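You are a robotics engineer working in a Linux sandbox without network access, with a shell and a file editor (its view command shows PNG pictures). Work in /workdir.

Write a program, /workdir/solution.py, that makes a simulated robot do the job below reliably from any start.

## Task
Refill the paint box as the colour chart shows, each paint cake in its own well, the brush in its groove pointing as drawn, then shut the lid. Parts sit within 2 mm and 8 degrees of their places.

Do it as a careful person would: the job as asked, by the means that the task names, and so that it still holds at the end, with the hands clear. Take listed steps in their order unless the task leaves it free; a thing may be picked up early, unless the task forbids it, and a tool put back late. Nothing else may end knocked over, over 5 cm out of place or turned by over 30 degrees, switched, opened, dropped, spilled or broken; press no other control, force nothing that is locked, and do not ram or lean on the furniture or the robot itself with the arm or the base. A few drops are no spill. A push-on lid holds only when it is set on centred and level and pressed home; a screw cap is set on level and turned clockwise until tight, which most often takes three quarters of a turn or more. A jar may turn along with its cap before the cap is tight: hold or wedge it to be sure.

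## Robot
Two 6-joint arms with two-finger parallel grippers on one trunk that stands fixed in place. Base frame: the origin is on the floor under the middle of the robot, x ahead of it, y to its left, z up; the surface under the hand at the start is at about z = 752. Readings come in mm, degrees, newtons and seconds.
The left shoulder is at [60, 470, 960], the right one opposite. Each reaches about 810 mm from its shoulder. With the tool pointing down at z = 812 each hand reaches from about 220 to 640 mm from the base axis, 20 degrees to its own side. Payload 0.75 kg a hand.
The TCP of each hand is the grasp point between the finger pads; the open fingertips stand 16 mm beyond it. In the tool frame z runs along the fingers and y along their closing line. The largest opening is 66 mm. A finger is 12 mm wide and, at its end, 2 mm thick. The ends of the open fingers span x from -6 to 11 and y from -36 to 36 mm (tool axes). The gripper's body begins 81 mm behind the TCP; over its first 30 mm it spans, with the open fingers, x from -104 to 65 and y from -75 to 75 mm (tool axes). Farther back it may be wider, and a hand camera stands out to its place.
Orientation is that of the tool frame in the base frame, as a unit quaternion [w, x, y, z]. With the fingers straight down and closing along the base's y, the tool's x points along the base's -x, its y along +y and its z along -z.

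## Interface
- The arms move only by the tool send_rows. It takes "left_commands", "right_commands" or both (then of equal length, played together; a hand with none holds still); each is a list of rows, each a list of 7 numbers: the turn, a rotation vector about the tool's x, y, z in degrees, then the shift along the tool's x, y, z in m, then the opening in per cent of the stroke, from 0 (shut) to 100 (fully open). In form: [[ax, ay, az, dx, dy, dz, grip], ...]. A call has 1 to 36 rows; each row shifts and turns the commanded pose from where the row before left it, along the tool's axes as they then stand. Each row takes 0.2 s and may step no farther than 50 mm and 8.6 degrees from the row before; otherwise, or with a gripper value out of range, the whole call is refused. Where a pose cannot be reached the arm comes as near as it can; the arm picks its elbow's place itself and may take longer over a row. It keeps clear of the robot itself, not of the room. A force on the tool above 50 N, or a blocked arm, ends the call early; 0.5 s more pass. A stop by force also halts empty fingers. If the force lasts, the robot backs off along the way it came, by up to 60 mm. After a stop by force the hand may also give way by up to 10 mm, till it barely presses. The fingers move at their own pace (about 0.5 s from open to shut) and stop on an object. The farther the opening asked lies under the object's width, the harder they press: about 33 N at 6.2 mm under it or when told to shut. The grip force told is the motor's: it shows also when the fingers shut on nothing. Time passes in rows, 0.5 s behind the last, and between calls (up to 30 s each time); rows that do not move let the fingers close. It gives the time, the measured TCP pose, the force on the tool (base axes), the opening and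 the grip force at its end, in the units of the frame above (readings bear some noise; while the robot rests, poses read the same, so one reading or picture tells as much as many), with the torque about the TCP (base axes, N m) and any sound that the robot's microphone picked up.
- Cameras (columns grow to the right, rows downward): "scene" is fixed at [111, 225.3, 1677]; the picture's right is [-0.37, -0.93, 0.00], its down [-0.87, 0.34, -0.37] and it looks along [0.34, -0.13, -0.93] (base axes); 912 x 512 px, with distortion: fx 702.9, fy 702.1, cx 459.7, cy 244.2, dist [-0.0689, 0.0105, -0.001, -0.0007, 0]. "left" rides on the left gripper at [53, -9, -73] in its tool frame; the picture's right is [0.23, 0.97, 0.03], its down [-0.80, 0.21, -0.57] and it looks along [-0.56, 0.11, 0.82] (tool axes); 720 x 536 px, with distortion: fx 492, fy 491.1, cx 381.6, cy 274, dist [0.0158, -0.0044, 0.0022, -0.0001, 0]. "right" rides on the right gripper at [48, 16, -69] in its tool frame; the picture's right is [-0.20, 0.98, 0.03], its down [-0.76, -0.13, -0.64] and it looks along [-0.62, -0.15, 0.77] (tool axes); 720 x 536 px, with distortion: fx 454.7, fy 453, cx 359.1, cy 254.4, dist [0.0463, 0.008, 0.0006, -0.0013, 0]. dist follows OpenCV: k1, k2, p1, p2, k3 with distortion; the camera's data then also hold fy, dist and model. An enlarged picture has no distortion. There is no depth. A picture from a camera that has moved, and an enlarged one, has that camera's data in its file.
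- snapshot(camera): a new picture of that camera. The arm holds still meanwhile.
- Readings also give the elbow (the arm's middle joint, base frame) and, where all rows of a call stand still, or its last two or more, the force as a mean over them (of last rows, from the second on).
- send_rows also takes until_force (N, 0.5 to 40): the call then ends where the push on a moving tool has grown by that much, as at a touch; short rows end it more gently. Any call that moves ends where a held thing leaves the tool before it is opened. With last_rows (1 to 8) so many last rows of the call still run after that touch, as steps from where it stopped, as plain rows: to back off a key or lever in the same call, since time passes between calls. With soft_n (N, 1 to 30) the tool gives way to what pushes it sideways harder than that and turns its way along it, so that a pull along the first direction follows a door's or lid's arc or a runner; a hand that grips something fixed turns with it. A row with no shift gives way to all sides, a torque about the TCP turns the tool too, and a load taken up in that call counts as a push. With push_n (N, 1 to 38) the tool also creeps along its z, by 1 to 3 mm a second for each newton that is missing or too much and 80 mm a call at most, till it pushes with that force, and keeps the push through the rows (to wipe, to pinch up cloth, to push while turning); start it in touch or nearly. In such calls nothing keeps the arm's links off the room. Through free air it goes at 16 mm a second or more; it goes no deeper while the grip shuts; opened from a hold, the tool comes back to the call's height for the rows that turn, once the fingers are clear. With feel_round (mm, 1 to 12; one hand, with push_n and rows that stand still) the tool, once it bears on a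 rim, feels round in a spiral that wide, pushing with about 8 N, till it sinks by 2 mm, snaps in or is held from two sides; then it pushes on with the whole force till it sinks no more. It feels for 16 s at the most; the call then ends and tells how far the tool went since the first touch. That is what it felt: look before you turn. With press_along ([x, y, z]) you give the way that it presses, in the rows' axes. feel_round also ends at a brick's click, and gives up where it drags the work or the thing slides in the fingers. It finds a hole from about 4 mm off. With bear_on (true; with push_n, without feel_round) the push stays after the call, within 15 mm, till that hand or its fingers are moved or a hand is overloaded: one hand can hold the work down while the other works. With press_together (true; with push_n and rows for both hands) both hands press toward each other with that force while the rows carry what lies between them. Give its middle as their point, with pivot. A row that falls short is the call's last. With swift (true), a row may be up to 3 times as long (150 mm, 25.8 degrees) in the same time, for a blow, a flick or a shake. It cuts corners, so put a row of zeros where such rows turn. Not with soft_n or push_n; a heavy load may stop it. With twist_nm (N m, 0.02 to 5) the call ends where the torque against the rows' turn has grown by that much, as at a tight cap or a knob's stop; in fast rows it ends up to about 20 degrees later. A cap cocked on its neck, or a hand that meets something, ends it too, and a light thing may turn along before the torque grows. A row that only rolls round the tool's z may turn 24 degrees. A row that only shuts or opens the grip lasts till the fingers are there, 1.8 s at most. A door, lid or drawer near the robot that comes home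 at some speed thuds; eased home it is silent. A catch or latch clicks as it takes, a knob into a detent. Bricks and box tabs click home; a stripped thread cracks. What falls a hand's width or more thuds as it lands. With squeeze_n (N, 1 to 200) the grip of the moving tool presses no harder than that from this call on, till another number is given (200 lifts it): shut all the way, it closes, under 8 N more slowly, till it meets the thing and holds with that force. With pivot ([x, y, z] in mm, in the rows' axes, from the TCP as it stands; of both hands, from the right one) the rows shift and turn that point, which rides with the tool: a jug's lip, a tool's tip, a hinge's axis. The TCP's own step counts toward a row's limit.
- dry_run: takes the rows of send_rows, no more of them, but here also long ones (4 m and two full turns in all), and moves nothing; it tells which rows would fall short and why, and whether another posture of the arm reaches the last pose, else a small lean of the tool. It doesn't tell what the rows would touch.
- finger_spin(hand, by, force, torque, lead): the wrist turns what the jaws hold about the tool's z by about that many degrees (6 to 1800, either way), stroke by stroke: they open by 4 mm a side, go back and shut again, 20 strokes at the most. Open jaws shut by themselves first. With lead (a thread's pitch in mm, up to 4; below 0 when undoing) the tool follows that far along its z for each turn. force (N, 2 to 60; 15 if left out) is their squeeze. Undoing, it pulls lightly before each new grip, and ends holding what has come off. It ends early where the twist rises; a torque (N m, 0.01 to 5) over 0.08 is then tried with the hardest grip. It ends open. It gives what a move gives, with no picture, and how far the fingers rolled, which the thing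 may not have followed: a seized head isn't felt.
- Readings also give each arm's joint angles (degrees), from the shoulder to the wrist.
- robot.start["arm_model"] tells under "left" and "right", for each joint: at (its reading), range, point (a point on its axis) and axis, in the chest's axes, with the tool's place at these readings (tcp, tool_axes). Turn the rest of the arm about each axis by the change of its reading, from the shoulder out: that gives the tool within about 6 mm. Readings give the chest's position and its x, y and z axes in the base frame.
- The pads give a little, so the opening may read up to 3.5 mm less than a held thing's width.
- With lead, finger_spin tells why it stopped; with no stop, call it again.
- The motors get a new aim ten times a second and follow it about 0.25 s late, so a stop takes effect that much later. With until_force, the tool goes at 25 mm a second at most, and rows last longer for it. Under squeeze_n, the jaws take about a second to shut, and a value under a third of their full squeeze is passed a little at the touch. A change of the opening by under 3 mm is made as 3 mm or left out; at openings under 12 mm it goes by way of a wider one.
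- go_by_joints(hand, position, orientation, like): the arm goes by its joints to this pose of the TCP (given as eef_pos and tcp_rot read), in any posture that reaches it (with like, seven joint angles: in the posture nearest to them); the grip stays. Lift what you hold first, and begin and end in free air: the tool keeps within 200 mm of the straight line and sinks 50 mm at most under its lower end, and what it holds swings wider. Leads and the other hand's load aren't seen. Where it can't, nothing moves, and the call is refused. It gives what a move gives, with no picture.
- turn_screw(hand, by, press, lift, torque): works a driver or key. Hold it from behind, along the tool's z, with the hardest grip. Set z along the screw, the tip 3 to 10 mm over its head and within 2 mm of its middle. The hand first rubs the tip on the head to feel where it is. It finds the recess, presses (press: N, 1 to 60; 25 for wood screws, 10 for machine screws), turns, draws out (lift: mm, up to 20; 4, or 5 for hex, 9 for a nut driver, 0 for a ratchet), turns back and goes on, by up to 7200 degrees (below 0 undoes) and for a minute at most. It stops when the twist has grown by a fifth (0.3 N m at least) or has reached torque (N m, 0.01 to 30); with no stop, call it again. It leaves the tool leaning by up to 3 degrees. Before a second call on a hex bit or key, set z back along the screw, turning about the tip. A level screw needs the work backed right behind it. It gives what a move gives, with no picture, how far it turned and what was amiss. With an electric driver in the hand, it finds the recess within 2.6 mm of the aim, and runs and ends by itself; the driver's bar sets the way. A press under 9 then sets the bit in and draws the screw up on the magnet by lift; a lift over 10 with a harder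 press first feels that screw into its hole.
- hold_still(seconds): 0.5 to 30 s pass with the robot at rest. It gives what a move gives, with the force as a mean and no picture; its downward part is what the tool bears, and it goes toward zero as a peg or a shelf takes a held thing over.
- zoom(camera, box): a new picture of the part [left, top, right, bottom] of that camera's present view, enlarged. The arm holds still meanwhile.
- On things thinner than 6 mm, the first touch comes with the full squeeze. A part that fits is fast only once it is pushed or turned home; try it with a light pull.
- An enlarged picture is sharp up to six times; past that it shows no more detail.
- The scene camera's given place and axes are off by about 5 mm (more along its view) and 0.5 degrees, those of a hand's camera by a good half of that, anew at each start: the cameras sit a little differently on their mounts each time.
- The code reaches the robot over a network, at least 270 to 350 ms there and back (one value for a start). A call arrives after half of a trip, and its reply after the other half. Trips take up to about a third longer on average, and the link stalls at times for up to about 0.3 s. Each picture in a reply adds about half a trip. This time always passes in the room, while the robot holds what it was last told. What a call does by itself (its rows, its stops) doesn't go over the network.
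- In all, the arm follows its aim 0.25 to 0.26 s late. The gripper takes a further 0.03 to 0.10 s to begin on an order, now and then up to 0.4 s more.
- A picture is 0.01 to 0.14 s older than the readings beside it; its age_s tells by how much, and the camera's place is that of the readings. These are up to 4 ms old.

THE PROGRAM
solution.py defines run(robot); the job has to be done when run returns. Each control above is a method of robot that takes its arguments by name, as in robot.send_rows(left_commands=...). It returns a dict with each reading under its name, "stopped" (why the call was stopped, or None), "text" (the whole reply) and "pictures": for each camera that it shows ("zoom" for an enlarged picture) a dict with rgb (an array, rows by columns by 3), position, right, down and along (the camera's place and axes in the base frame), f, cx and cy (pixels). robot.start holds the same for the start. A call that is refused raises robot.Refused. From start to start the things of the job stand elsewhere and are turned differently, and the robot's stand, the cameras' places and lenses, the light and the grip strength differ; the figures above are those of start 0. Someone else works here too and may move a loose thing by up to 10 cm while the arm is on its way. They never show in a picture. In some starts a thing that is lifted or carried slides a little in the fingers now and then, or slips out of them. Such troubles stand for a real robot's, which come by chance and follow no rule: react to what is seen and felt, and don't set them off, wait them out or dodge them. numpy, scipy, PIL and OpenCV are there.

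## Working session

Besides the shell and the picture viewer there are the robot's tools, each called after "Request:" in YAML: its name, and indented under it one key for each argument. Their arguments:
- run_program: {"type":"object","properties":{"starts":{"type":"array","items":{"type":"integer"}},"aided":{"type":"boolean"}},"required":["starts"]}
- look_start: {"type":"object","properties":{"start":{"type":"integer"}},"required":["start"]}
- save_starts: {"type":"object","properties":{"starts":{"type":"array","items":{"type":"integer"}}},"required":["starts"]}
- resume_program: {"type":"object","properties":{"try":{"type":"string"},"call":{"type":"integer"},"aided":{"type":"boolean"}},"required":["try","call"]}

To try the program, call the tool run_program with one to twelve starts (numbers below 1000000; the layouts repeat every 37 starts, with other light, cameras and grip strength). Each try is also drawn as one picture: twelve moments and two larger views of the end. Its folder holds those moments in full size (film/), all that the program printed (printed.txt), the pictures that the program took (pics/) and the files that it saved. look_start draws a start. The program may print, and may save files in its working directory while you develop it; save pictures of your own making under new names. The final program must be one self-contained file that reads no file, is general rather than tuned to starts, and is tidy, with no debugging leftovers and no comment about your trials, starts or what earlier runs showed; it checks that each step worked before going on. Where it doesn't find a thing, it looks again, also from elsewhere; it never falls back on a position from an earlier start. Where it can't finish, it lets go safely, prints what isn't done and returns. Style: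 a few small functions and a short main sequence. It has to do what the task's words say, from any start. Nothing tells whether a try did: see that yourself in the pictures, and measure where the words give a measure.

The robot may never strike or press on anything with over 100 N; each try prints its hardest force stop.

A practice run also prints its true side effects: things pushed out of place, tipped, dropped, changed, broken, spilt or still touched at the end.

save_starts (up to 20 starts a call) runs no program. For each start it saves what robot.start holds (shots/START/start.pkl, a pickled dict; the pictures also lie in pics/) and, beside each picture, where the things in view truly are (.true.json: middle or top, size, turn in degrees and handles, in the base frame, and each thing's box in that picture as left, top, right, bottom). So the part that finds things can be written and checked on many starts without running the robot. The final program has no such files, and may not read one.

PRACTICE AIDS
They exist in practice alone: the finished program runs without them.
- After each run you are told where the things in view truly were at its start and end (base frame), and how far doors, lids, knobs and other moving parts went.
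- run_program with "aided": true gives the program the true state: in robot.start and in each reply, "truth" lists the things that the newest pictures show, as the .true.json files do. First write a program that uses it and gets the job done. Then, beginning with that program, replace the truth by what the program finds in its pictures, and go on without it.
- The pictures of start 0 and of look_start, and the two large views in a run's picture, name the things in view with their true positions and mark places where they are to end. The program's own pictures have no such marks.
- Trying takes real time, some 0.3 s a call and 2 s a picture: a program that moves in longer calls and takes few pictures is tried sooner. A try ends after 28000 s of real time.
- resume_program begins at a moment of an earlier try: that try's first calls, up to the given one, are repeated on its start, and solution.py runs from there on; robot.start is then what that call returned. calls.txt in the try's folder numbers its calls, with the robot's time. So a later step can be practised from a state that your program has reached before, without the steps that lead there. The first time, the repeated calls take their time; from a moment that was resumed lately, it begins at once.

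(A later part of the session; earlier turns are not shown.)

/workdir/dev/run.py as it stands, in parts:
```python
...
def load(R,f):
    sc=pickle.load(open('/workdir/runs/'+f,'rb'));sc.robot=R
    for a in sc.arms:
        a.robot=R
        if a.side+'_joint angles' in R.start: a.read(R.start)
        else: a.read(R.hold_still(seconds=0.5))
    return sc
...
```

```bash
cd /workdir && cat src/see.py
```

```text
from base import *
import warnings
warnings.filterwarnings('ignore', category=RuntimeWarning)

# ---------------------------------------------------------------- the things

# The box, at a well pitch of 20: x runs along the rows, y towards the hinge, z up from the tray.
WELLS = np.array([(20.0 * (column - 2.5), y) for y in (15.9, -15.9) for column in range(6)])
WELL = (13.38, 29.8)
TRAY_HEIGHT = 15.0
SHELL = ((-71.5, -50, -15), (71.5, 42, 3))
HINGE = np.array([0, 41.3, 2.3])
LID = [((-71, 0, -6), (71, 90.4, 2)), ((-13, 87, 0), (13, 91.5, 6))]
STAINS = np.array([(45, 43, 42), (42, 37, 7), (44, 32, 29), (38, 22, 25), (25, 26, 33), (11, 22, 33),
                   (17, 31, 14), (11, 18, 16), (40, 37, 30), (40, 34, 32), (34, 33, 32), (28, 28, 29)]) / 100
WELL_EDGES = edges_of([side for well in WELLS for side in rectangle(*well, *WELL)], 2.5, 2.5)
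LID_EDGES = edges_of(rectangle(0, 45.2, 142, 90.4, -5.7), 4, 6)
CAKE, CAKE_ROUNDING = np.array([11.55, 27.0, 7.4]), 1.0
# The brush: x points to its tip. Handle, ferrule and hairs as (from x, to x), with the radius at each end.
BRUSH = [((-40.85, 2.3), (-0.7, 2.65)), ((-0.7, 2.65), (28.2, 1.7)), ((28.2, 1.7), (36.0, 1.4))]
GROOVE = np.array([-0.8, -37.55])
STEP = 1.5
# The chart: x to the right, y up the sheet, from its middle.
SWATCHES = np.array([(62.2 * (column - 2.5), y) for y in (44.9, -48.0) for column in range(6)])
SWATCH = (37.55, 66.4)
CHART_LEAN, CHART_HEIGHT, DRAWN_BRUSH, TABLE_EDGE = rad(60.4), 135.3, -122.5, -292
CHART_EDGES = np.r_[edges_of([side for swatch in SWATCHES for side in rectangle(*swatch, *SWATCH)], 7, 5),
                    edges_of(rectangle(0, -25, 387, 228)[1::2], 6, 12)]
FINGER_OUTLINE = np.array([[(14.97, 17.66, -20), (7.74, 1.96, 16)], [(7.74, -0.08, 16), (-2.1, -0.08, 16)],
                           [(-2.1, -0.08, 16), (-16.73, 3.96, -25)]])


def contrast(image, sigma):
    """How much lighter or darker than its surroundings each pixel is, from -1 to 1; 0 where hidden."""
    return np.nan_to_num(np.clip(4 * ((image + 5) / (smooth(image, sigma) + 5) - 1), -1, 1))


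def pattern(places, size, colours, extent, step, angle=0.0):
    """The contrast picture of coloured rectangles on white, within an extent, turned by an angle."""
    half = (abs(turn(Z * angle)[:2, :2]) @ extent / step / 2).astype(int)
    xy = np.dstack(np.meshgrid(*[np.arange(-h, h + 1) * step for h in half])) @ turn(Z * angle)[:2, :2]
    image = np.ones((*xy.shape[:2], 3), np.float32)
    for place, colour in zip(places, colours):
        image += np.clip((np.array(size) / 2 - abs(xy - place)) / step + 0.5, 0, 1).prod(2)[..., None] * (colour - 1)
    inside = (abs(xy) <= np.array(extent) / 2).all(2)
    image[~inside] = np.nan
    image = contrast(200 * image, 4)
    image[inside] -= image[inside].mean(0)
    return image / abs(image).sum()


def best_match(image, template, step):
    scores = cv2.matchTemplate(image, template, cv2.TM_CCORR)
    _, score, _, place = cv2.minMaxLoc(scores)
    return score, shift(*(place - (np.array(scores.shape[::-1]) - 1) / 2) * step)


def search_chart(picture):
    """The chart's pose in a picture and how well it fits, with no guess to start from."""
    template = pattern(SWATCHES, SWATCH, np.full((12, 3), 0.3), (380, 176), 5)
    matches = []
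    for distance, facing in grid(range(420, 800, 28), rad([-108, -90, -72])):
        plane = shift(distance, 160, 885) @ turn(Z * facing) @ turn(X * CHART_LEAN)
        score, place = best_match(contrast(picture.flat(plane, (950, 380), 5), 4), template, 5)
        matches.append((score, plane @ place))
    fits = [picture.fit(pose, CHART_EDGES, (12, 8, 4, 2)) for _, pose in sorted(matches, key=lambda m: -m[0])[:2]]
    pose = max(fits, key=lambda f: f[1])[0]
    fits += [picture.fit(pose @ shift(x=side * 62.2), CHART_EDGES, (4, 2)) for side in (-1, 1)]
    return max(fits, key=lambda f: f[1] - f[2])


def search_box(scene, picture, around, size, angles):
    """How well the wells' pattern shows near a pose; then the fitted pose and its shares of matched and missed edges."""
    step = 2.5 * scene.scale
    image = contrast(picture.flat(around, size, step), 4)
    score, place, angle = max(((*best_match(image, pattern(WELLS, WELL, scene.well_colours, (130, 72), 2.5, angle), step), angle)
                               for angle in rad(angles)), key=lambda match: match[0])
    edges, freedom = WELL_EDGES * scene.scale, (2, 2, 10, 50, 50, 50)
    pose = picture.fit(around @ place @ turn(Z * angle), edges, (4, 3, 2), freedom)[0]
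    alike = [pose @ shift(x * scene.scale) @ turn(Z * flip) for x, flip in grid((0, -20, 20), (0, np.pi))]
    pose = min(alike, key=lambda box: box_mismatch(scene, picture, box))
    return box_mismatch(scene, picture, pose), *picture.fit(pose, edges, (2, 1), freedom)


def well_colours(scene, picture, box):
    """The colour in each well as a share of the tray's white; NaN where hidden."""
    inside = np.c_[WELLS, np.full(12, -1.5)][:, None] + grid((-3, 0, 3), range(-9, 10, 3), [0])
    walls = picture.colours(box, grid(range(-60, 61, 20), range(-24, 25, 6), [0]) * scene.scale, 0.7)
    return np.median(picture.colours(box, inside * scene.scale), axis=1) / np.nanpercentile(walls, 70, axis=0)


def box_mismatch(scene, picture, box):
    difference = np.sqrt(well_colours(scene, picture, box)) - np.sqrt(scene.well_colours)
    return np.nan_to_num(np.nanmean(norm(difference - 0.6 * difference.mean(1, keepdims=True), axis=1)), nan=1)


def oddness(scene, picture, plane, size, step):
    """How each spot's colour differs from the table round it, weighted, with the weight as a fourth channel.

    A change of shade counts less than one of hue, and glare has little weight.
    """
    flat, eye = picture.flat(plane, size, step), (inv(plane) @ picture.pose)[:3, 3]
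    for block in [PLATFORM, scene.chart_block(), scene.shell_block(), scene.lid_blocks()[0]]:
        rays = apply(inv(plane), block.corners) - eye
        covered = eye[:2] + rays[:, :2] * eye[2] / np.clip(-rays[:, 2:], 5, eye[2])
        hull = cv2.convexHull((covered / step + np.array(flat.shape[1::-1]) / 2).round().astype(np.int32))
        cv2.polylines(cv2.fillConvexPoly(flat, hull, (np.nan,) * 3), [hull], True, (np.nan,) * 3, 3)
    filled = np.nan_to_num(np.where(np.isnan(flat), np.nanmedian(flat[::4, ::4], axis=(0, 1)), flat))
    table = np.float32(cv2.medianBlur(filled.astype(np.uint8), int(25 / step) * 2 + 1))
    ratio = np.log((flat + 20) / (table + 20))
    weight = np.maximum((table / picture.arm.white).mean(2, keepdims=True), 0.45) ** -6 * np.isfinite(flat[..., :1])
    return np.float32(np.dstack([weight * np.nan_to_num(ratio - 0.5 * ratio.mean(2, keepdims=True)), weight]))


def patch(middle, size, angle, half):
    """A filter that takes the mean over a rectangle, given in a frame turned by an angle."""
    xy = np.dstack(np.meshgrid(*[np.arange(-half, half + 1) * STEP] * 2)) @ turn(Z * angle)[:2, :2]
    mask = np.clip((np.array(size) / 2 - abs(xy - middle)) / STEP + 0.5, 0, 1).prod(2)
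    return np.float32(mask / mask.sum())


def cake_scores(odd, angle):
    """How much a cake's outline stands out where it does so least."""
    colour = unit(cv2.filter2D(odd, -1, patch((0, 0), (8, 23), angle, 9)))
    borders = [((2.5 * i, 6 * j), (11 * i, 6 * j), (4, 11)) for i in (-1, 1) for j in (-1, 1)]
    borders += [((0, 10 * j), (0, 19.5 * j), (8, 4)) for j in (-1, 1)]
    return np.min([(cv2.filter2D(odd, -1, patch(inner, size, angle, 15) - patch(outer, size, angle, 15)) * colour).sum(2)
                   for inner, outer, size in borders], axis=0)


def brush_scores(odd, angle):
    """How much a red handle and a golden ferrule stand out."""
    scores = []
    for x, length, hue in ((-21, 36, (0.8, -0.5, -0.3)), (13, 24, (0.45, 0.35, -0.8))):
        tint = odd @ np.float32(hue)
        sides = sum(patch((x, y), (length, 3), angle, 28) for y in (-7, 7)) / 2
        scores.append(cv2.filter2D(np.minimum(tint, 0.5), -1, patch((x, 0), (length, 3), angle, 28)) - cv2.filter2D(abs(tint), -1, sides))
    return np.minimum(*scores) + 0.3 * sum(scores)


def spot(scene, pictures, plane, size, scorer, angles, count, radius=np.inf):
    """The places on a plane that look most like a thing, as (score, pose), the best first."""
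    step = STEP * scene.scale
    total = sum(oddness(scene, picture, plane, size, step) for picture in pictures)
    odd = total[..., :3] / (total[..., 3:] + 1e-6)
    scores = np.array([scorer(odd, angle) for angle in angles])
    unrest = np.where(total[..., 3] > 0, np.minimum(norm(odd, axis=2), 0.12), 0.12)
    best, places = scores.max(0) * (cv2.blur(1 - unrest / 0.12, (29, 29), borderType=cv2.BORDER_CONSTANT) / 0.55), []
    offsets = np.dstack(np.meshgrid(*[(np.arange(n) - (n - 1) / 2) * step for n in best.shape[::-1]]))
    best[norm(offsets, axis=2) > radius] = -1
    for _ in range(count):
        _, score, _, (x, y) = cv2.minMaxLoc(best)
        places.append((score, plane @ shift(*offsets[y, x]) @ turn(Z * angles[scores[:, y, x].argmax()])))
        cv2.circle(best, (x, y), 9, -1, -1)
    return places


def tone(colour):
    """A colour, as a share of white, on a scale where like distances look alike."""
    logs = np.log(colour + 0.12)
    return logs - 0.7 * logs.mean(-1, keepdims=True)


class Cake:
    """A paint cake: x across it, y along it, z up. Its pose is None while its place is unknown."""

    angles, scores = rad(range(0, 180, 12)), staticmethod(cake_scores)
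    ways_round, skews, bare = (0, 180), (0, -14, 14, -28, 28), 3.1
    play, slack = np.array([0.55, 0.7, 1.5]), np.array([1.3, 1.4])
    face, shown = grid(np.linspace(-0.25, 0.25, 5), np.linspace(-0.3, 0.3, 7), [0.5]), staticmethod(copy.copy)

    def __init__(self, scene, well):
        self.name, self.well, self.colour = f"paint cake {well + 1}", well, 1.1 * scene.palette[well]
        self.size = CAKE * scene.scale
        self.grips = [(0, self.size[1]), (90, self.size[0])]
        self.seat = shift(*WELLS[well] * scene.scale, self.size[2] / 2)
        self.pose, self.last_seen, self.looks, self.done = None, None, None, False

    def edges(self, eye):
        """The edges of the rounded block that show from an eye in its own frame."""
        half, rows = self.size / 2 - CAKE_ROUNDING, []
        for axis, i, j in itertools.product(range(3), (-1, 1), (-1, 1)):
            outward, way = np.roll([0, i, j], axis), np.eye(3)[axis]
            faces = (eye * outward > half).sum()
            if faces:
                bulge = outward if faces == 2 else np.cross(way, eye - half * outward)
                middle = half * outward + unit(bulge) * np.sign(bulge @ outward) * CAKE_ROUNDING
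                rows.append(edges_of([(middle - half * way, middle + half * way)], 1.0 * faces, 0.7))
        return np.vstack(rows)


class Brush:
    """The brush: x points to its tip."""

    name, angles, scores = "the brush", rad(range(0, 360, 5)), staticmethod(brush_scores)
    ways_round, skews, bare = (0,), (0, -15, 15, -30, 30, -45, 45, -60, 60), 0.0
    play, slack = np.array([0.5, 0.7, 1.5]), np.array([0.7, 1.2])
    face, shown = grid(np.linspace(-0.4, -0.1, 7), [0], [0]), staticmethod(Picture.hues)
    colour = np.array([0.75, 0.2, 0.17])

    def __init__(self, scene, direction):
        self.scale, self.size = scene.scale, np.array([81, 5.3, 5.3]) * scene.scale
        self.grips = [(0, self.size[1]), (180, self.size[1])]
        self.seat = shift(*GROOVE * scene.scale, self.size[2] / 2) @ turn(Z * direction)
        self.pose, self.last_seen, self.looks, self.done = None, None, None, False

    def edges(self, eye):
        side = unit(np.cross(X, eye))
        front = np.cross(side, X)
        flanks = [[X * x + sign * radius * side for x, radius in piece] for piece in BRUSH[:2] for sign in (-1, 1)]
        rings = [[X * x + radius * (0.93 * front + sign * 0.5 * side) for sign in (-1, 1)] for x, radius in BRUSH[1]]
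        butt = X * BRUSH[0][0][0] + 1.7 * np.sign(eye[0] - BRUSH[0][0][0]) * front
        return np.r_[edges_of(flanks, 1.5, 2), edges_of(rings + [[butt - side, butt + side]], 0.3, 0)] * self.scale


def body(part, pose):
    return Block(pose, -part.size / 2, part.size / 2)


def outline(part, picture, pose):
    return part.edges((inv(pose) @ picture.pose)[:3, 3])


def colour_of(part, picture, pose):
    return np.nanmedian(picture.colours(pose, part.face * part.size), axis=0) / picture.arm.white


def patchiness(part, picture, pose):
    """How much the colour varies over a part's face."""
    logs = np.log(picture.colours(pose, part.face * part.size) / picture.arm.white + 0.12)
    return np.nanpercentile(norm(logs - np.nanmedian(logs, axis=0), axis=1), 80)


def mismatch(part, colour):
    return np.nan_to_num(norm(tone(colour) - tone(part.colour)), nan=1)


def stands_out(part, picture, pose):
    """How much a part's colour differs from that of most of its surroundings."""
    around = picture.colours(pose, edges_of(rectangle(0, 0, *part.size[:2] + 10), 3, 0)[:, :3]) / picture.arm.white
    return np.nanpercentile(norm(np.log((around + 0.12) / (colour_of(part, picture, pose) + 0.12)), axis=1), 25)


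def fit_part(part, picture, pose, span, depth=1.0):
    """A part that lies level within a span of a pose: its fitted pose and its shares of matched and missed edges."""
    picture, steps, turns = part.shown(picture), np.arange(-span, span + 0.1, 0.8), np.linspace(-4, 4, 5) / part.size.max()
    pose = picture.slide(pose, outline(part, picture, pose)[::2], grid([0], [0], turns, steps, steps, [0]))
    freedom = (0.01, 0.01, 5, 5, 5, depth)
    return picture.fit(pose, outline(part, picture, pose), (1.3, 1.0, 0.8, 0.6), freedom, signed=False, tolerance=1.0)


def search_part(scene, part, picture, near):
    """The best fit of a part of this kind within a few centimetres of a pose."""
    window = (part.size.max() + 90,) * 2
    places = spot(scene, [picture], levelled(near), window, part.scores, part.angles, 2, 25)
    return max((fit_part(part, picture, pose, 11) for pose in [near] + [pose for _, pose in places]), key=lambda fit: fit[1])


def calibrate_mount(arm, pictures):
    """Place the hand camera by the outline of the open fingers against the pictures' mean."""
    sides = []
    for side in (1, -1):
        outline = (FINGER_OUTLINE + Y * pictures[0].width / 2) * [1, side, 1]
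        sides += list(outline[:, ::side])
    mean = copy.copy(pictures[0])
    mean.rgb, mean.hidden = sum(np.float32(p.rgb) for p in pictures) / len(pictures), 0 * mean.hidden
    tool, matched, _ = mean.fit(mean.tool, edges_of(sides, 1.2, 1.2), (8, 6, 4, 2, 1, 0.6), (0.3, 0.3, 0.3, 4, 4, 4))
    if matched > 0.7:
        arm.mount = inv(tool) @ mean.pose
    for picture in pictures:
        picture.hide_fingers()
    return matched


def read_chart(scene, sightings):
    """Take each camera's white and the twelve colours from the chart; returns the angle at which the brush is drawn."""
    swatches = np.c_[SWATCHES, np.zeros(12)][:, None] + grid((-10, 0, 10), range(-12, 25, 6), [0])
    ends = np.array([grid(np.arange(40, 101, 10) * side, [DRAWN_BRUSH], [0]) for side in (-1, 1)])
    whites, colours, redness = {arm: [] for arm in scene.arms}, [], []
    for _, picture, view, _ in sightings:
        chart = picture.pose @ view
        white = np.nanmedian(picture.colours(chart, grid(np.arange(-2, 3) * 62.2, (-60, -40, 30, 60), [0])), axis=0)
        whites[picture.arm].append(white)
        colours.append(np.median(picture.colours(chart, swatches), axis=1) / white)
        redness.append(tone(picture.colours(chart, ends) / white) @ (1, -1, 0))
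    for arm in scene.arms:
        arm.white = np.nanmedian(whites[arm], axis=0)
    scene.palette = np.nanmedian(colours, axis=0)
    left, right = (np.array(redness) > 0.6).sum((0, 2))
    if np.isnan(scene.palette).any() or left == right:
        raise Trouble("the colour chart could not be read")
    note("brush drawn", left, right)
    return np.pi if right > left else 0.0


class Scene:
    """What is known about the table and the things on it."""

    def __init__(self, robot):
        self.arms = [Arm(robot, "left"), Arm(robot, "right")]
        self.chart = self.box = self.table = None
        self.scale, self.lid = 1.0, rad(122)
        self.busy = self.palette = None
        self.parts = []
        self.well_colours = STAINS.copy()

    def loose(self):
        return [part for part in self.parts if part.pose is not None and not part.done]

    def chart_block(self):
        return Block(self.chart, (-213, -158, -150), (213, 154, 3))

    def shell_block(self):
        return Block(self.box, *np.array(SHELL) * self.scale)

    def lid_frame(self, angle):
        """y runs from the hinge to the lid's free edge, z out of its inner face."""
        return self.box @ shift(*HINGE * self.scale) @ turn(X * (np.pi - angle))

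    def lid_blocks(self):
        return [Block(self.lid_frame(self.lid), *np.array(limits) * self.scale) for limits in LID]

    def calibrate(self, sightings):
        """Fit the joint offsets, the poses of chart and box and the box's scale to all sightings of them."""
        corners = {"chart": grid((-150, 150), (-60, 60), [0]), "box": grid((-60, 60), (-40, 40), [0])}
        chart, box = levelled(self.chart), np.eye(4) if self.box is None else levelled(self.box)
        spread = np.r_[rad([1.5, 1.5, 1.5, 3, 3, 3] * 2), [0.3, 60, 60, 60] * 2, rad(0.2), 0.05]

        def misses(x):
            self.arms[0].offset, self.arms[1].offset = x[:6], x[6:12]
            self.chart = chart @ motion(np.r_[0, 0, x[12:16]]) @ turn(X * (CHART_LEAN + x[20]))
            poses, sizes = {"chart": self.chart, "box": box @ motion(np.r_[0, 0, x[16:20]])}, {"chart": 1, "box": 1 + x[21]}
            self.box, self.scale = None if self.box is None else poses["box"], sizes["box"]
            return np.concatenate([(apply(picture.pose, apply(view, corners[kind]) * sizes[kind])
                                    - apply(poses[kind], corners[kind] * sizes[kind])).ravel() * matched
                                   for kind, picture, view, matched in sightings])

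        start = np.r_[self.arms[0].offset, self.arms[1].offset, np.zeros(10)]
        return np.median(abs(misses(robust_fit(misses, start, spread, (5, 3, 2, 1, 0.5, 0.5, 0.4, 0.4)))))
```

```bash
cd /workdir && cat src/plan.py src/look.py
```

```text
from see import *

# ---------------------------------------------------------------- planning

DOWN = turn(Y * np.pi)
TILTS = rad([-40, -32, -22, -11, 0, 11, 22, 32])
# Shutting the lid: its angle, how far the fingers reach down from its edge, and which one bears on it (-1 behind, 1 in front).
# A finger that bears always draws out towards the edge; rubbing the other way, it would drag the light box along.
SWEEP = [(122, 20, 0), (122, 20, -0.5), (120, 20, -1), (109, 16, -1), (98, 12, -1), (86, 9, -1), (86, 9, -0.6), (86, 32, -0.6),
         (82, 32, -1), (66, 29, -1), (53, 19, 1), (34, 10, 1), (15, 0, 1)]
SWEEP_OPENING = 44.0
BODY = np.r_[grid((-20, 0, 20), range(-75, 76, 10), (-74, -90)), grid((40, 52, 65), range(-32, 33, 16), (-68, -80, -94)),
             grid(range(-115, -20, 12), (-25, 0, 25), (-84, -107, -130)),
             [(36 * np.cos(a), 36 * np.sin(a), z) for a, z in grid(rad(range(0, 360, 45)), range(-240, -100, 30))]]


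@functools.cache
def hand_points(opening):
    fingers = [a + (b - a) * part for side in (1, -1) for a, b in itertools.pairwise(finger_sections(opening, side))
               for part in (0, 0.12, 0.25, 0.5, 0.75, 1)]
    return np.vstack(fingers + [BODY])


def tall_things(scene, with_lid=True):
    """The robot's own platform, the chart, the low and the tall things behind it, and the open lid."""
    blocks = [PLATFORM]
    if scene.chart is not None:
        blocks += [scene.chart_block()] + [Block(levelled(scene.chart), (-900, front, -200), (900, 500, height - CHART_HEIGHT))
                                           for front, height in ((-22, 40), (70, 250))]
    return blocks + scene.lid_blocks() if with_lid and scene.lid and scene.box is not None else blocks


def strain(arm, pose):
    """How far a pose stretches the arm (mm from shoulder to wrist); infinite if a joint cannot take it."""
    q = np.degrees(arm.solve(pose) - arm.offset)
    possible = (q > [-150, -95, 19, -100, 12, -166]).all() and (q < [150, 66, 168, 100, 120, 166]).all()
    stretch = norm(arm.reach(pose))
    return stretch if possible and stretch < STRETCH + 0.1 else np.inf


def travel(scene, arm, goal):
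    """Go to a pose over the top of whatever is in the way, with the other arm out of it."""
    for other in scene.arms:
        if other is not arm and scene.busy is other:
            park(scene, other)
    scene.busy = arm
    ends, blocks, points = (arm.pose, goal), tall_things(scene), np.r_[hand_points(round(arm.opening)), arm.load]
    if scene.table is not None:
        blocks.append(Block(np.eye(4), (0, -2000, 0), (2000, 2000, scene.table + 20)))
    short = norm((goal - arm.pose)[:2, 3]) < 25 and norm(rotation_of(inv(goal) @ arm.pose)) < 0.3
    wanted = np.array([min([22] + [clearance([block], apply(end, points)) - 1 for end in ends]) for block in blocks])
    for height in np.arange(min(end[2, 3] for end in ends), 1150, 12):
        over = [shift(z=max(0, height - end[2, 3])) @ end for end in ends]
        swept = np.array([apply(arm.forward(arm.between(*over, part)), points) for part in np.linspace(0, 1, 25)])
        if ([clearance([block], swept) for block in blocks] >= (wanted if short else np.maximum(wanted, 12))).all():
            break
    arm.move(*over, goal, speed=0.6 if short else 1)


def hover(scene, arm, goal):
    """Go to a pose well above a goal from which the camera shows it between the fingers."""
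    target, back, points = apply(goal, FINGERTIP), unit(goal[:2, 0]), hand_points(round(arm.opening))
    for height, distance in itertools.product((110, 70, 40), range(0, 141, 20)):
        pose, eye = shift(*back * distance, height) @ goal, arm.mount[:3, 3]
        pose = arm.within_reach(pose @ shift(y=eye[1] * (apply(inv(pose), target) - FINGERTIP)[2] / (FINGERTIP - eye)[2]))
        x, y, z = apply(inv(pose @ arm.mount), target)
        if y > -0.36 * z and strain(arm, pose) < np.inf and clearance(tall_things(scene), apply(pose, points)) > 8:
            return travel(scene, arm, pose)
    return travel(scene, arm, shift(z=25) @ goal)


def park(scene, arm):
    travel(scene, arm, shift(300, 470 * arm.sign, 1020) @ DOWN)
    scene.busy = None


def viewpoint(scene, arm, target, distance, earlier, yaws=range(0, 360, 30), slant=33):
    """A pose that shows the target clear of the fingers and is unlike the earlier ones; None if there is none."""
    sight = unit([16, 0, 16] - arm.mount[:3, 3])
    focus = shift(*-(arm.mount[:3, 3] + sight * distance))
    blocks, points, options = tall_things(scene), np.r_[hand_points(OPEN), arm.load], []
    for yaw, tip, lean in rad(grid(yaws, (-35, -20, -5, 10), (-25, 0, 25))):
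        pose = shift(*target) @ turn(Z * yaw) @ turn(X * lean) @ turn(-Y * tip) @ DOWN @ focus
        if strain(arm, pose) < 590 and (pose[:3, :3] @ sight)[2] < -np.cos(rad(slant)):
            novelty = min([norm(pose[:3, :3] - other[:3, :3]) for other in earlier], default=0)
            options.append((min(novelty, 1) - 0.1 * norm(arm.solve(pose) - arm.joints), pose))
    for _, pose in sorted(options, key=lambda option: -option[0]):
        line = np.linspace((pose @ arm.mount)[:3, 3], target, 60)
        if clearance(blocks, apply(pose, points)) > 30 and clearance(blocks, line) > 12:
            return pose
    return None


Way = collections.namedtuple("Way", "cost arm pose hold span opening kind")


def standing(tilt):
    """The tool's pose when its fingertips stand on the origin, tilted about their closing line."""
    return shift(z=4.9 * abs(np.sin(tilt)) + 0.4) @ turn(Y * tilt) @ DOWN @ shift(*-FINGERTIP)


def awkwardness(arm, tool, opening, tall, low):
    """A cost for coming down on a pose near the end of the arm's reach or close to other things."""
    stretch = max(strain(arm, tool @ turn(Z * rad(roll))) for roll in (-7, 7))
    if stretch == np.inf:
        return np.inf
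    points = apply(tool, np.r_[hand_points(round(opening)), np.linspace(arm.mount[:3, 3], FINGERTIP, 12)])
    room = min(clearance(tall, points + grid([0], [0], (-3, 15, 30, 50, 80))[:, None]), clearance(low, points - 3 * Z) + 3)
    return np.inf if room < 2.5 else (max(0, stretch - 570) / 15) ** 2 + (max(0, 11 - room) / 3) ** 2


def ways_to_hold(scene, part, pose, leans=(0,), skews=(0,), kinds=None):
    """The best way of each kind (arm, grip, tilt) to hold a part at a pose.

    A way has the part's pose, turned or leant as the fingers would have it, and the tool's pose relative to that.
    """
    tall, low, ways = tall_things(scene), [], {}
    if pose[2, 3] < scene.table + 8:
        low = [scene.shell_block()] + [body(other, other.pose) for other in scene.loose()
                                       if other is not part and norm(other.pose[:3, 3] - pose[:3, 3]) < 80]
    for kind in kinds or itertools.product(scene.arms, part.grips, TILTS):
        arm, (yaw, span), tilt = kind
        hold = turn(Z * rad(yaw)) @ shift(z=part.bare - part.size[2] / 2) @ standing(tilt)
        # At a cake's ends, a fingertip could wedge in the gap of its well.
        cost = 0 if low or span < 20 else np.inf
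        best = Way(np.inf, arm, pose, hold, span, OPEN, kind)
        for lean, skew, flip in itertools.product(leans, skews if span < 20 else (0,), part.ways_round):
            total = cost + (tilt / rad(30)) ** 2 + (lean / 6) ** 2 + (skew / 14) ** 2
            if total < best.cost:
                posed = pose @ turn(Z * rad(flip + skew)) @ turn(apply(turn(Z * rad(yaw)), X) * rad(lean))
                opening = (span + 13 * abs(np.sin(rad(skew)))) / np.cos(rad(skew)) + (14 if low else 10)
                total += awkwardness(arm, posed @ hold, opening, tall, low)
                best = Way(total, arm, posed, hold, span, opening, kind) if total < best.cost else best
        ways[kind] = best
    return ways


def takes_and_puts(scene, part):
    return (ways_to_hold(scene, part, part.pose, (0, -7, 7), part.skews),
            ways_to_hold(scene, part, scene.box @ part.seat, (0, -4, 4, -8, 8)))


def cheapest(takes, puts):
    return min(((takes[kind].cost + puts[kind].cost, takes[kind], puts[kind]) for kind in takes), key=lambda pair: pair[0])


def free_spots(scene, part):
    """Places on the table where a part can be put down, those that both arms reach best first."""
    ground = shift(z=scene.table + part.size[2] / 2 - scene.chart[2, 3]) @ levelled(scene.chart)
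    spots = apply(ground, grid(range(-280, 331, 15), range(-265, -124, 15), [0]))
    blocks = [scene.shell_block()] + [body(other, other.pose) for other in scene.loose() if other is not part]
    room = np.min([block.distances(spots + Z * height) - margin for things, height, margin in
                   ((blocks, 0, 18), (tall_things(scene), 80, 40)) for block in things], axis=0)
    spots = spots[room > part.size.max() / 2]
    spots, chosen = spots[np.argsort(np.max([norm(spots - arm.shoulder, axis=1) for arm in scene.arms], axis=0))], []
    for spot in spots:
        if all(norm(spot - other) > 40 for other in chosen):
            chosen.append(spot)
    return chosen


def plan_carry(scene, part):
    """(cost, way to take, way to put, whether into the box): straight there, or to a spot from which that is easier."""
    takes, puts = takes_and_puts(scene, part)
    plans = [(*cheapest(takes, puts), True)]
    for index, spot in enumerate(free_spots(scene, part)):
        if min(plan[0] for plan in plans) < 3 + 0.5 * index:
            break
        for yaw in range(0, 360 // len(part.ways_round), 30):
            between = ways_to_hold(scene, part, shift(*spot) @ turn(Z * rad(yaw)))
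            cost, take, put = cheapest(takes, between)
            plans.append((2 + 0.5 * cost + cheapest(between, puts)[0], take, put, False))
    return min(plans, key=lambda plan: plan[0])


def plan_rest(scene, part, kind):
    """A way to put a part back on the table as it is held."""
    ways = [ways_to_hold(scene, part, shift(*spot) @ turn(Z * rad(yaw)), kinds=[kind])[kind]
            for spot in free_spots(scene, part) for yaw in range(0, 360 // len(part.ways_round), 30)]
    return min(ways, key=lambda way: way.cost + norm((way.pose - scene.box)[:3, 3]) / 150)


def astride_lid(scene, frame):
    """Frames parallel to this one along which fingertips astride the lid's edge lead it down."""
    section, frames = np.r_[grid([0], np.arange(90.4, 0, -1), (-6, 1)), [(0, 91, 5)]] * scene.scale, []
    for angle, depth, side in np.vstack([np.linspace(a, b, 5)[1:] for a, b in itertools.pairwise(SWEEP)]):
        lid = inv(frame) @ scene.lid_frame(rad(angle))
        points = apply(lid, section)
        level = apply(lid, grid([0], [90.4 * scene.scale - depth], (-6, 4)))[:, 2].min()
        front, back = np.percentile(points[points[:, 2] > level - 1, 1], (0, 100))
        spare = SWEEP_OPENING - 4 - (back - front)
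        frames.append(frame @ shift(0, (front + back + side * spare) / 2, level))
    return frames


def plan_sweep(scene):
    """(cost, arm, poses) for leading the lid down."""
    best, others = (np.inf, None, None), tall_things(scene, with_lid=False)
    for along, lean in itertools.product((0, -25, 25), (0, 15, 30, -15)):
        frames = astride_lid(scene, scene.box @ shift(along) @ turn(X * rad(lean)))
        for arm, flip, tilt in itertools.product(scene.arms, (0, np.pi), TILTS):
            poses = [frame @ turn(Z * flip) @ standing(tilt) for frame in frames]
            cost = (along / 20) ** 2 + ((lean - 5) / 25) ** 2 + (tilt / rad(30)) ** 2
            if cost < best[0]:
                cost += max(awkwardness(arm, pose, SWEEP_OPENING, others, []) for pose in poses[3::4])
                best = (cost, arm, poses) if cost < best[0] else best
    return best


def plan_press(scene, point, slide=np.zeros(3)):
    """(cost, arm, pose) for standing the shut fingertips on a point of the box and sliding it along."""
    options, tall, others = [], tall_things(scene), tall_things(scene, with_lid=False)
    for arm, yaw, tilt in itertools.product(scene.arms, rad(range(0, 360, 15)), TILTS):
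        pose = shift(*point) @ turn(Z * yaw) @ standing(tilt)
        cost = max(awkwardness(arm, pose, 0, tall, []), awkwardness(arm, shift(*slide) @ pose, 0, others, []))
        options.append((cost + (tilt / rad(20)) ** 2, arm, pose))
    return min(options, key=lambda option: option[0])


def plan_room(scene, cost_in):
    """A short slide of the box over free table that lowers a cost most; None if none helps."""
    best, moved = (cost_in(scene) - 2, None), copy.copy(scene)
    for length, angle in grid((20, 40), rad(range(0, 360, 45))) if best[0] > 2 else []:
        slide = length * turn(Z * angle)[:3, 0]
        moved.box = shift(*slide) @ scene.box
        depths = apply(inv(levelled(scene.chart)), moved.shell_block().corners)[:, 1]
        lid = np.linspace(*moved.lid_blocks()[0].corners[[2, 6]], 9)
        free = all(moved.shell_block().distances(body(part, part.pose).corners).min() > 8 for part in scene.loose())
        if free and depths.min() > TABLE_EDGE and depths.max() < -80 and clearance([scene.chart_block(), PLATFORM], lid) > 10:
            best = min(best, (cost_in(moved) + length / 40, slide), key=lambda option: option[0])
    return best[1]
from plan import *

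# ---------------------------------------------------------------- looking round

# Safe places to look for the chart from: x, y, z, then how far the hand is turned and tipped forward (degrees).
LOOKOUTS = {"left": [(260, 400, 1020, -25, 15), (280, 200, 1040, -25, 12), (260, 90, 1030, 15, 14),
                     (250, 520, 1000, -45, 22), (250, 280, 1080, 5, 5), (260, 0, 1020, -10, 18)],
            "right": [(290, -220, 1000, 35, 22), (290, 30, 1030, 40, 16), (250, -60, 1050, 15, 12),
                      (330, 0, 1040, 65, 22), (250, -350, 1000, 45, 25), (250, 50, 1020, 0, 18)]}


def find_chart(scene, arm):
    """Look for the chart until this arm has seen it well."""
    pictures, fits = [], []
    for x, y, z, yaw, tip in LOOKOUTS[arm.side]:
        travel(scene, arm, shift(x, y, z) @ turn(Z * rad(yaw)) @ turn(-Y * rad(tip)) @ DOWN)
        pictures.append(arm.look())
        fits.append(search_chart(pictures[-1]))
        chart, matched, missed = max(fits, key=lambda fit: fit[1] - 2 * fit[2])
        if len(fits) >= 3 and matched - 2 * missed > 0.45:
            break
    if matched - missed < 0.25:
        raise Trouble("the colour chart was not found")
    if scene.chart is None:
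        scene.chart = chart
    calibrate_mount(arm, pictures)
    return pictures


def chart_sightings(scene, pictures, search):
    sightings = []
    for picture in pictures:
        fits = [picture.fit(scene.chart, CHART_EDGES, (14, 8, 4, 2))] + ([search_chart(picture)] if search else [])
        pose, matched, missed = max(fits, key=lambda fit: fit[1] - fit[2])
        if matched > 0.25 and missed < 0.3 * matched:
            sightings.append(("chart", picture, inv(picture.pose) @ pose, matched))
    return sightings


def scan(scene, arm, spots):
    """Pictures of spots on the table, given along the chart's foot and away from the robot."""
    pictures = []
    for spot in spots:
        target = apply(levelled(scene.chart), (*spot, -CHART_HEIGHT))
        way = scene.chart[:3, 3] + 150 * X - target
        yaws = np.degrees(np.arctan2(way[1], way[0])) + np.array([-30, 0, 30])
        pose = viewpoint(scene, arm, target, 370, [p.tool for p in scene.pictures + pictures if p.arm is arm], yaws)
        if pose is not None:
            travel(scene, arm, pose)
            pictures.append(arm.look())
    return pictures


def survey(scene):
    """Find chart and box, and calibrate both arms on them."""
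    left, right = scene.arms
    scene.busy = right
    scene.pictures = find_chart(scene, left) + find_chart(scene, right)
    scene.calibrate(chart_sightings(scene, scene.pictures, True))
    scene.pictures += scan(scene, right, [(140, -120), (140, -250), (320, -120), (320, -250)])
    scene.pictures += scan(scene, left, [(-260, -130), (-260, -250), (-60, -130), (140, -120), (140, -250), (-60, -240)])
    for arm in scene.arms:
        calibrate_mount(arm, [p for p in scene.pictures if p.arm is arm])
    sightings = chart_sightings(scene, scene.pictures, True)
    scene.calibrate(sightings)
    brush_direction = read_chart(scene, sightings)
    scene.table = scene.chart[2, 3] - CHART_HEIGHT
    anywhere = shift(420, 170, scene.table + TRAY_HEIGHT)
    fits = [search_box(scene, picture, anywhere, (560, 700), range(0, 360, 10)) for picture in scene.pictures]
    _, scene.box, _, _ = max(fits, key=lambda fit: fit[2] - fit[0])
    earlier = []
    for distance in (280, 240, 200, 180):
        pose = viewpoint(scene, left, scene.box[:3, 3], distance, earlier)
        if pose is not None:
            travel(scene, left, pose)
            earlier.append(pose)
            scene.pictures.append(left.look())
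    sightings = chart_sightings(scene, scene.pictures, False)
    for picture in scene.pictures:
        _, pose, matched, missed = search_box(scene, picture, levelled(scene.box), (230, 170), [0])
        if matched > 0.4 and missed < 0.7 * matched:
            sightings.append(("box", picture, inv(picture.pose) @ pose, matched))
    residual = scene.calibrate(sightings)
    note("survey", residual, scene.scale)
    scene.table = scene.box[2, 3] - TRAY_HEIGHT * scene.scale
    scene.parts = [Cake(scene, well) for well in range(12)] + [Brush(scene, brush_direction)]


def nearest_arm(scene, point):
    return min(scene.arms, key=lambda arm: norm(arm.shoulder - point) - 120 * (arm is scene.busy))


def follow_box(scene, picture):
    """Bring the box's pose up to date; returns whether the picture shows it."""
    box, matched, missed = picture.fit(scene.box, WELL_EDGES * scene.scale, (4, 2, 1, 0.6), (1, 1, 5, 20, 20, 20))
    unlike = box_mismatch(scene, picture, box)
    note("  box", error_of(inv(scene.box) @ box), matched, missed, unlike)
    if matched < 0.1 or missed > 0.7 * matched or (unlike > 0.2 and missed > 0.3 * matched):
        unlike, box, matched, missed = search_box(scene, picture, levelled(scene.box), (400, 360), range(-40, 41, 8))
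        note("  BOX SEARCH", error_of(inv(scene.box) @ box), matched, missed, unlike)
        if matched < 0.25 or missed > 0.7 * matched or unlike > 0.2:
            return False
    scene.box = box
    return True


def find_box(scene, arm):
    earlier = []
    for distance in (260, 340, 340, 400):
        pose = viewpoint(scene, arm, scene.box[:3, 3], distance, earlier, slant=40)
        if pose is not None:
            travel(scene, arm, pose)
            earlier.append(pose)
            if follow_box(scene, arm.look()):
                return
    raise Trouble("the paint box was not found")


def find_lid(scene, arm):
    """Bring the box's pose up to date by the outline of its lowered lid; returns whether that shows."""
    earlier = []
    for distance in (260, 320):
        pose = viewpoint(scene, arm, scene.box[:3, 3], distance, earlier, slant=25)
        if pose is not None:
            travel(scene, arm, pose)
            earlier.append(pose)
            picture, lid, edges = arm.look(), scene.lid_frame(0), LID_EDGES * scene.scale
            found = picture.slide(lid, edges[::2], grid([0], [0], rad(range(-12, 13, 4)), *[range(-60, 61, 4)] * 2, [0]), gap=3)
            found, matched, missed = picture.fit(found, edges, (5, 3, 2), (3, 1, 5, 10, 10, 2), signed=False, tolerance=2.5)
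            note("  lid", error_of(inv(lid) @ found), matched, missed)
            show("lid", picture, (found, edges), scene=scene)
            if matched > 0.4 and missed < 0.4 * matched and not follow_box(scene, picture):
                scene.box = levelled(found @ inv(lid) @ scene.box)
                scene.box[2, 3] = scene.table + TRAY_HEIGHT * scene.scale
                return True
    return False


def close_up(scene, place, pictures):
    """A picture of a place from near and above: one of these if there is one, else a new one, which joins them."""
    for picture in pictures[::-1]:
        sight = picture.pose[:3, 3] - place[:3, 3]
        in_view = np.isfinite(picture.colours(place, grid((-25, 0, 25), (-25, 0, 25), [0]))).all()
        line = place[:3, 3] + np.linspace(0, sight, 40)
        if in_view and norm(sight) < 300 and unit(sight)[2] > 0.9 and clearance(scene.lid_blocks(), line) > 15:
            return picture
    for slant, arm in itertools.product((14, 28, 45), [nearest_arm(scene, place[:3, 3])] + scene.arms):
        pose = viewpoint(scene, arm, place[:3, 3], 230, [], slant=slant)
        if pose is not None:
            travel(scene, arm, pose)
            pictures.append(arm.look())
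            return pictures[-1]
    return None


def likely_places(scene, parts, pictures):
    """Places that look like a part of this kind: on the table in front of the chart, or near where one was last."""
    kind, ground = parts[0], shift(z=scene.table + parts[0].size[2] / 2 - scene.chart[2, 3]) @ levelled(scene.chart)
    last = [part.last_seen for part in parts if part.pose is None and part.last_seen is not None]
    for score, place in spot(scene, pictures, ground @ shift(30, -160), (1100, 370), kind.scores, kind.angles, 30):
        depth = (inv(ground) @ place)[1, 3]
        if score > 0.05 and depth > TABLE_EDGE and (depth < -35 or any(norm(place[:2, 3] - seen[:2]) < 115 for seen in last)):
            yield place


def find_parts(scene, parts, pictures):
    """Find those of some parts of one kind whose places are unknown, and tell by their colours which is which."""
    kind, doubts = parts[0], 0
    found = [(part.pose, part.looks) for part in parts if part.pose is not None]
    taken = [body(part, part.pose) for part in scene.loose()]
    for place in likely_places(scene, parts, pictures):
        wanted = len(found) < len(parts) and doubts < 8 and clearance(taken, place[:3, 3]) > 4
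        picture = close_up(scene, place, pictures) if wanted else None
        if picture is not None:
            pose, matched, _ = search_part(scene, kind, picture, place)
            colour, clear = colour_of(kind, picture, pose), stands_out(kind, picture, pose) - 2 * patchiness(kind, picture, pose)
            note("candidate", pose[:3, 3], matched, stands_out(kind, picture, pose), min(mismatch(part, colour) for part in parts), patchiness(kind, picture, pose), colour)
            if matched > 0.3 and clear > 0.08 and clearance(taken, pose[:3, 3]) > 2 and min(mismatch(part, colour) for part in parts) < 0.7:
                found.append((pose, colour))
                taken.append(body(kind, pose))
            else:
                doubts += 1
    if found:
        for part in parts:
            part.pose = None
        for row, column in zip(*linear_sum_assignment([[mismatch(part, colour) ** 2 for part in parts] for _, colour in found])):
            parts[column].pose, parts[column].looks = found[row]
            note("found", parts[column].name, found[row][0][:3, 3], mismatch(parts[column], found[row][1]))


def search(scene, parts):
    """Look for the missing ones of some parts of one kind: round where they were last, then all over the table."""
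    ground = levelled(scene.chart)
    near = [apply(inv(ground), part.last_seen)[:2] for part in parts if part.pose is None and part.last_seen is not None]
    for spots in ([np.clip(spot + (side, 0), (-300, -250), (330, -130)) for spot in near for side in (-50, 50)],
                  grid((330, 190, 50, -90, -230), (-120, -250))):
        pictures = []
        for spot in spots if any(part.pose is None for part in parts) else []:
            pictures += scan(scene, nearest_arm(scene, apply(ground, (*spot, 0))), [spot])
        if pictures:
            find_parts(scene, parts, pictures)
```

```bash
cd /workdir && cat dev/drv_full.py dev/run.py dev/dbg.py dev/summ.py; ls runs | tail -20; df -h /workdir | tail -1
```

```text
import sys;sys.path[:0]=['/workdir/src','/workdir/dev']
import run as dev,job
def run(robot):
    R=dev.begin(robot);dev.hooks(R);job.run(R)
import sys,os,pickle,time,traceback,copy,glob
import rec,dbg,job,numpy as np
from job import *
N=['white','yellow','scarlet','crimson','bright blue','dark blue','light green','dark green','ochre','light brown','dark brown','black']
NAMES=[n+' paint cake' for n in N]+['pocket paintbrush']
def begin(robot):
    R=rec.Rec(robot);dbg.R=R;dbg.LOG=open('log.txt','w');return R
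def save(sc,tag):
    keep=[(a.robot,a.reply) for a in sc.arms];P=getattr(sc,'pictures',[]);sc.pictures=[];rb=getattr(sc,'robot',None);sc.robot=None
    for a in sc.arms: a.robot=a.reply=None
    pickle.dump(sc,open(f'scene_{tag}.pkl','wb'));sc.pictures=P;sc.robot=rb
    for a,(r,q) in zip(sc.arms,keep): a.robot,a.reply=r,q
    dbg.note('SAVED',tag)
def load(R,f):
    sc=pickle.load(open('/workdir/runs/'+f,'rb'));sc.robot=R
    for a in sc.arms:
        a.robot=R
        if a.side+'_joint angles' in R.start: a.read(R.start)
        else: a.read(R.hold_still(seconds=0.5))
    return sc
def truth(R):
    return {t['name']:t for t in R.last.get('truth',[])}
def seated(R,sc,i):
    T=truth(R);b=T.get('watercolour paint box');c=T.get(NAMES[i])
    if not(b and c): return 'unseen'
    B=shift(*b['centre'][:2],b['foot_top_z'][0])@turn(Z*rad(b['yaw']-180))@shift(y=3.2*sc.scale)
    return dbg.fmt(apply(inv(B),c['centre'])-[*sc.parts[i].seat[:2,3],0])+' yaw %d tilt %d box %s %d'%((c['yaw']-b['yaw']+90)%180-90,c['tilt'],b['centre'],b['yaw'])
def start_no(): return int(os.getcwd().split('start')[-1])
def oblique(sc):
    arm=nearest_arm(sc,sc.box[:3,3]);arm.opening=66;earlier=[]
    for d in (170,170,170,170):
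        pose=viewpoint(sc,arm,sc.box[:3,3],d,earlier,slant=50)
        if pose is not None: travel(sc,arm,pose);earlier.append(pose);p=arm.look();follow_box(sc,p);show('check',p)
def hooks(R):
    def wrap_(name,before=None,after=None):
        f=getattr(job,name)
        def g(*a,**k):
            if before: before(*a)
            r=f(*a,**k)
            if after: after(*a)
            return r
        setattr(job,name,g)
    def mark(sc,tag): R.hold_still(seconds=.5);save(sc,tag)
    wrap_('fill',lambda sc,ps:mark(sc,'found' if len(ps)>1 else 'cakes'))
    wrap_('carry',lambda sc,p:save(sc,str(R.n)),lambda sc,p:p.done and dbg.note('RESULT',p.name,seated(R,sc,sc.parts.index(p))))
    wrap_('shut_lid',lambda sc:mark(sc,'full'))
import numpy as np,cv2,os,pickle
LOG=None;R=None;SHOW=True;META=None
def fmt(a):
    if isinstance(a,(float,np.floating)): return '%.2f'%a
    if isinstance(a,np.ndarray): return '['+' '.join('%.2f'%x for x in a.ravel())+']'
    return str(a)
def note(*a):
    t=('%d '%R.n if R else '')+' '.join(fmt(x) for x in a)
    if LOG: LOG.write(t+'\n');LOG.flush()
    else: print(t)
def show(tag,p,*items,scene=None,part=None):
    global META
    if not SHOW or R is None: return
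    META=META or open('meta.pkl','wb');a=p.arm
    pickle.dump(dict(n=R.n,tag=tag,side=a.side,arm=dict(offset=a.offset,mount=a.mount,given_mount=a.given_mount,white=a.white,load=a.load,width=p.width),poses=[i[0] for i in items],
        box=scene and scene.box,well_colours=scene and scene.well_colours.copy(),part=part and scene.parts.index(part),done=scene and [q.done for q in scene.parts]),META);META.flush()
    im=np.ascontiguousarray(np.uint8(np.clip(p.rgb,0,255))[...,::-1]);im=cv2.resize(im,None,fx=2,fy=2,interpolation=cv2.INTER_CUBIC)
    for (pose,E),c in zip(items,[(0,255,0),(255,0,255),(0,255,255)]):
        V=np.linalg.inv(p.pose)@pose
        for u in p.pixels(E[:,:3]@V[:3,:3].T+V[:3,3]):
            if abs(u).max()<5000: cv2.circle(im,tuple((((u+.5)*2-.5)*16).astype(int).tolist()),16,c,-1,cv2.LINE_AA,4)
    os.makedirs('dbg',exist_ok=True);cv2.imwrite('dbg/%04d_%s.jpg'%(R.n,tag),im,[1,85])
import sys,glob,re,numpy as np
np.set_printoptions(precision=2,suppress=True,linewidth=200)
run=sys.argv[1];res=[];fl=[];npress=0;nins=0
for d in sorted(glob.glob(f'/workdir/runs/{run}_start*')):
    try: L=open(d+'/log.txt').read().splitlines()
    except FileNotFoundError: continue
    s=d.split('start')[-1];n=0
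    for l in L:
        if 'RESULT' in l:
            n+=1;m=re.search(r'\[(.*?)\] yaw (\S+) tilt (\S+)',l)
            if m:
                v=[*map(float,m.group(1).split()),float(m.group(2)),float(m.group(3))];res.append(v)
                if max(abs(v[0]),abs(v[1]))>2 or v[2]>(14 if 'brush' in l else 12.5) or v[4]>3 or 'brush' in l and '-b' in sys.argv: print(s,l[:110])
        if 'FLUSH' in l: fl.append(float(l.split()[2]));nins+=1
        if 'PRESSED' in l: npress+=1
        if 'TROUBLE' in l or 'ROOM [' in l or 'pressed' in l: print(s,l[:110])
    print(s,'done',n)
res=np.array(res)
if len(res): print(res.mean(0),res.std(0),abs(res).max(0))
print('flush',np.percentile(fl,[0,5,50,95,99,100]),'presses',npress,'inserts',nins)
026_start29
026_start5
026_start8
027_start11
027_start12
027_start2
027_start20
027_start24
027_start31
027_start4
027_start6
027_start8
027_start9
028_start20
029_start20
030_start20
031_start0
031_start11
031_start20
031_start8
/dev/vda        252G  7.0G   75G   9% /
```

View /workdir/start0/pics/000_scene.png

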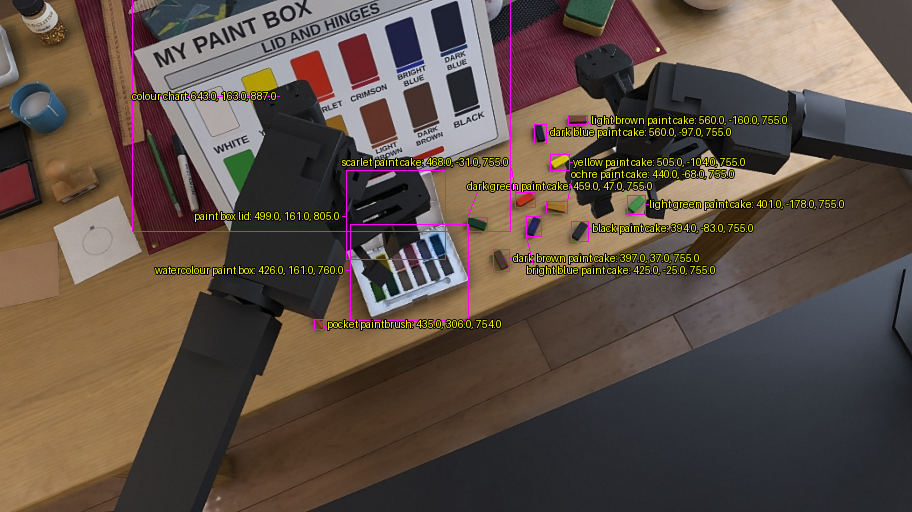

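```bash
cd /workdir && ls start0 start0/pics shots/0 shots/0/pics; python3 -c "
import json
d=json.load(open('shots/0/pics/000_scene.true.json'))
print(type(d))
for t in (d if isinstance(d,list) else d.get('things',d)):
    if 'cake' not in str(t.get('name')): print(t)
"
```

```text
shots/0:
pics
start.pkl

shots/0/pics:
000_left.json
000_left.png
000_left.true.json
000_right.json
000_right.png
000_right.true.json
000_scene.json
000_scene.png
000_scene.true.json

start0:
pics

start0/pics:
000_left.json
000_left.png
000_right.json
000_right.png
000_scene.json
000_scene.png
<class 'dict'>
{'name': 'watercolour paint box', 'centre': [426.0, 161.0, 760.0], 'size': [140.0, 89.0, 17.0], 'yaw': 90.0, 'tilt': 0, 'foot_top_z': [752.0, 769.0], 'box': [350, 224, 468, 320]}
{'name': 'pocket paintbrush', 'centre': [435.0, 306.0, 754.0], 'size': [80.0, 5.0, 5.0], 'yaw': 12.0, 'tilt': 0, 'foot_top_z': [751.0, 757.0], 'box': [314, 319, 323, 329]}
{'name': 'paint box lid', 'centre': [499.0, 161.0, 805.0], 'handles': [[518.0, 161.0, 843.0]], 'moves': 'turns', 'axis': [0.0, 1.0, 0.0], 'pivot': [470.0, 161.0, 769.0], 'now': 122.0, 'shut_open': [0.0, 122.0], 'box': [346, 170, 445, 259]}
{'name': 'colour chart', 'centre': [643.0, 163.0, 887.0], 'size': [420.0, 173.0, 265.0], 'yaw': -88.0, 'tilt': 0, 'foot_top_z': [754.0, 1020.0], 'box': [132, -34, 510, 231]}
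```

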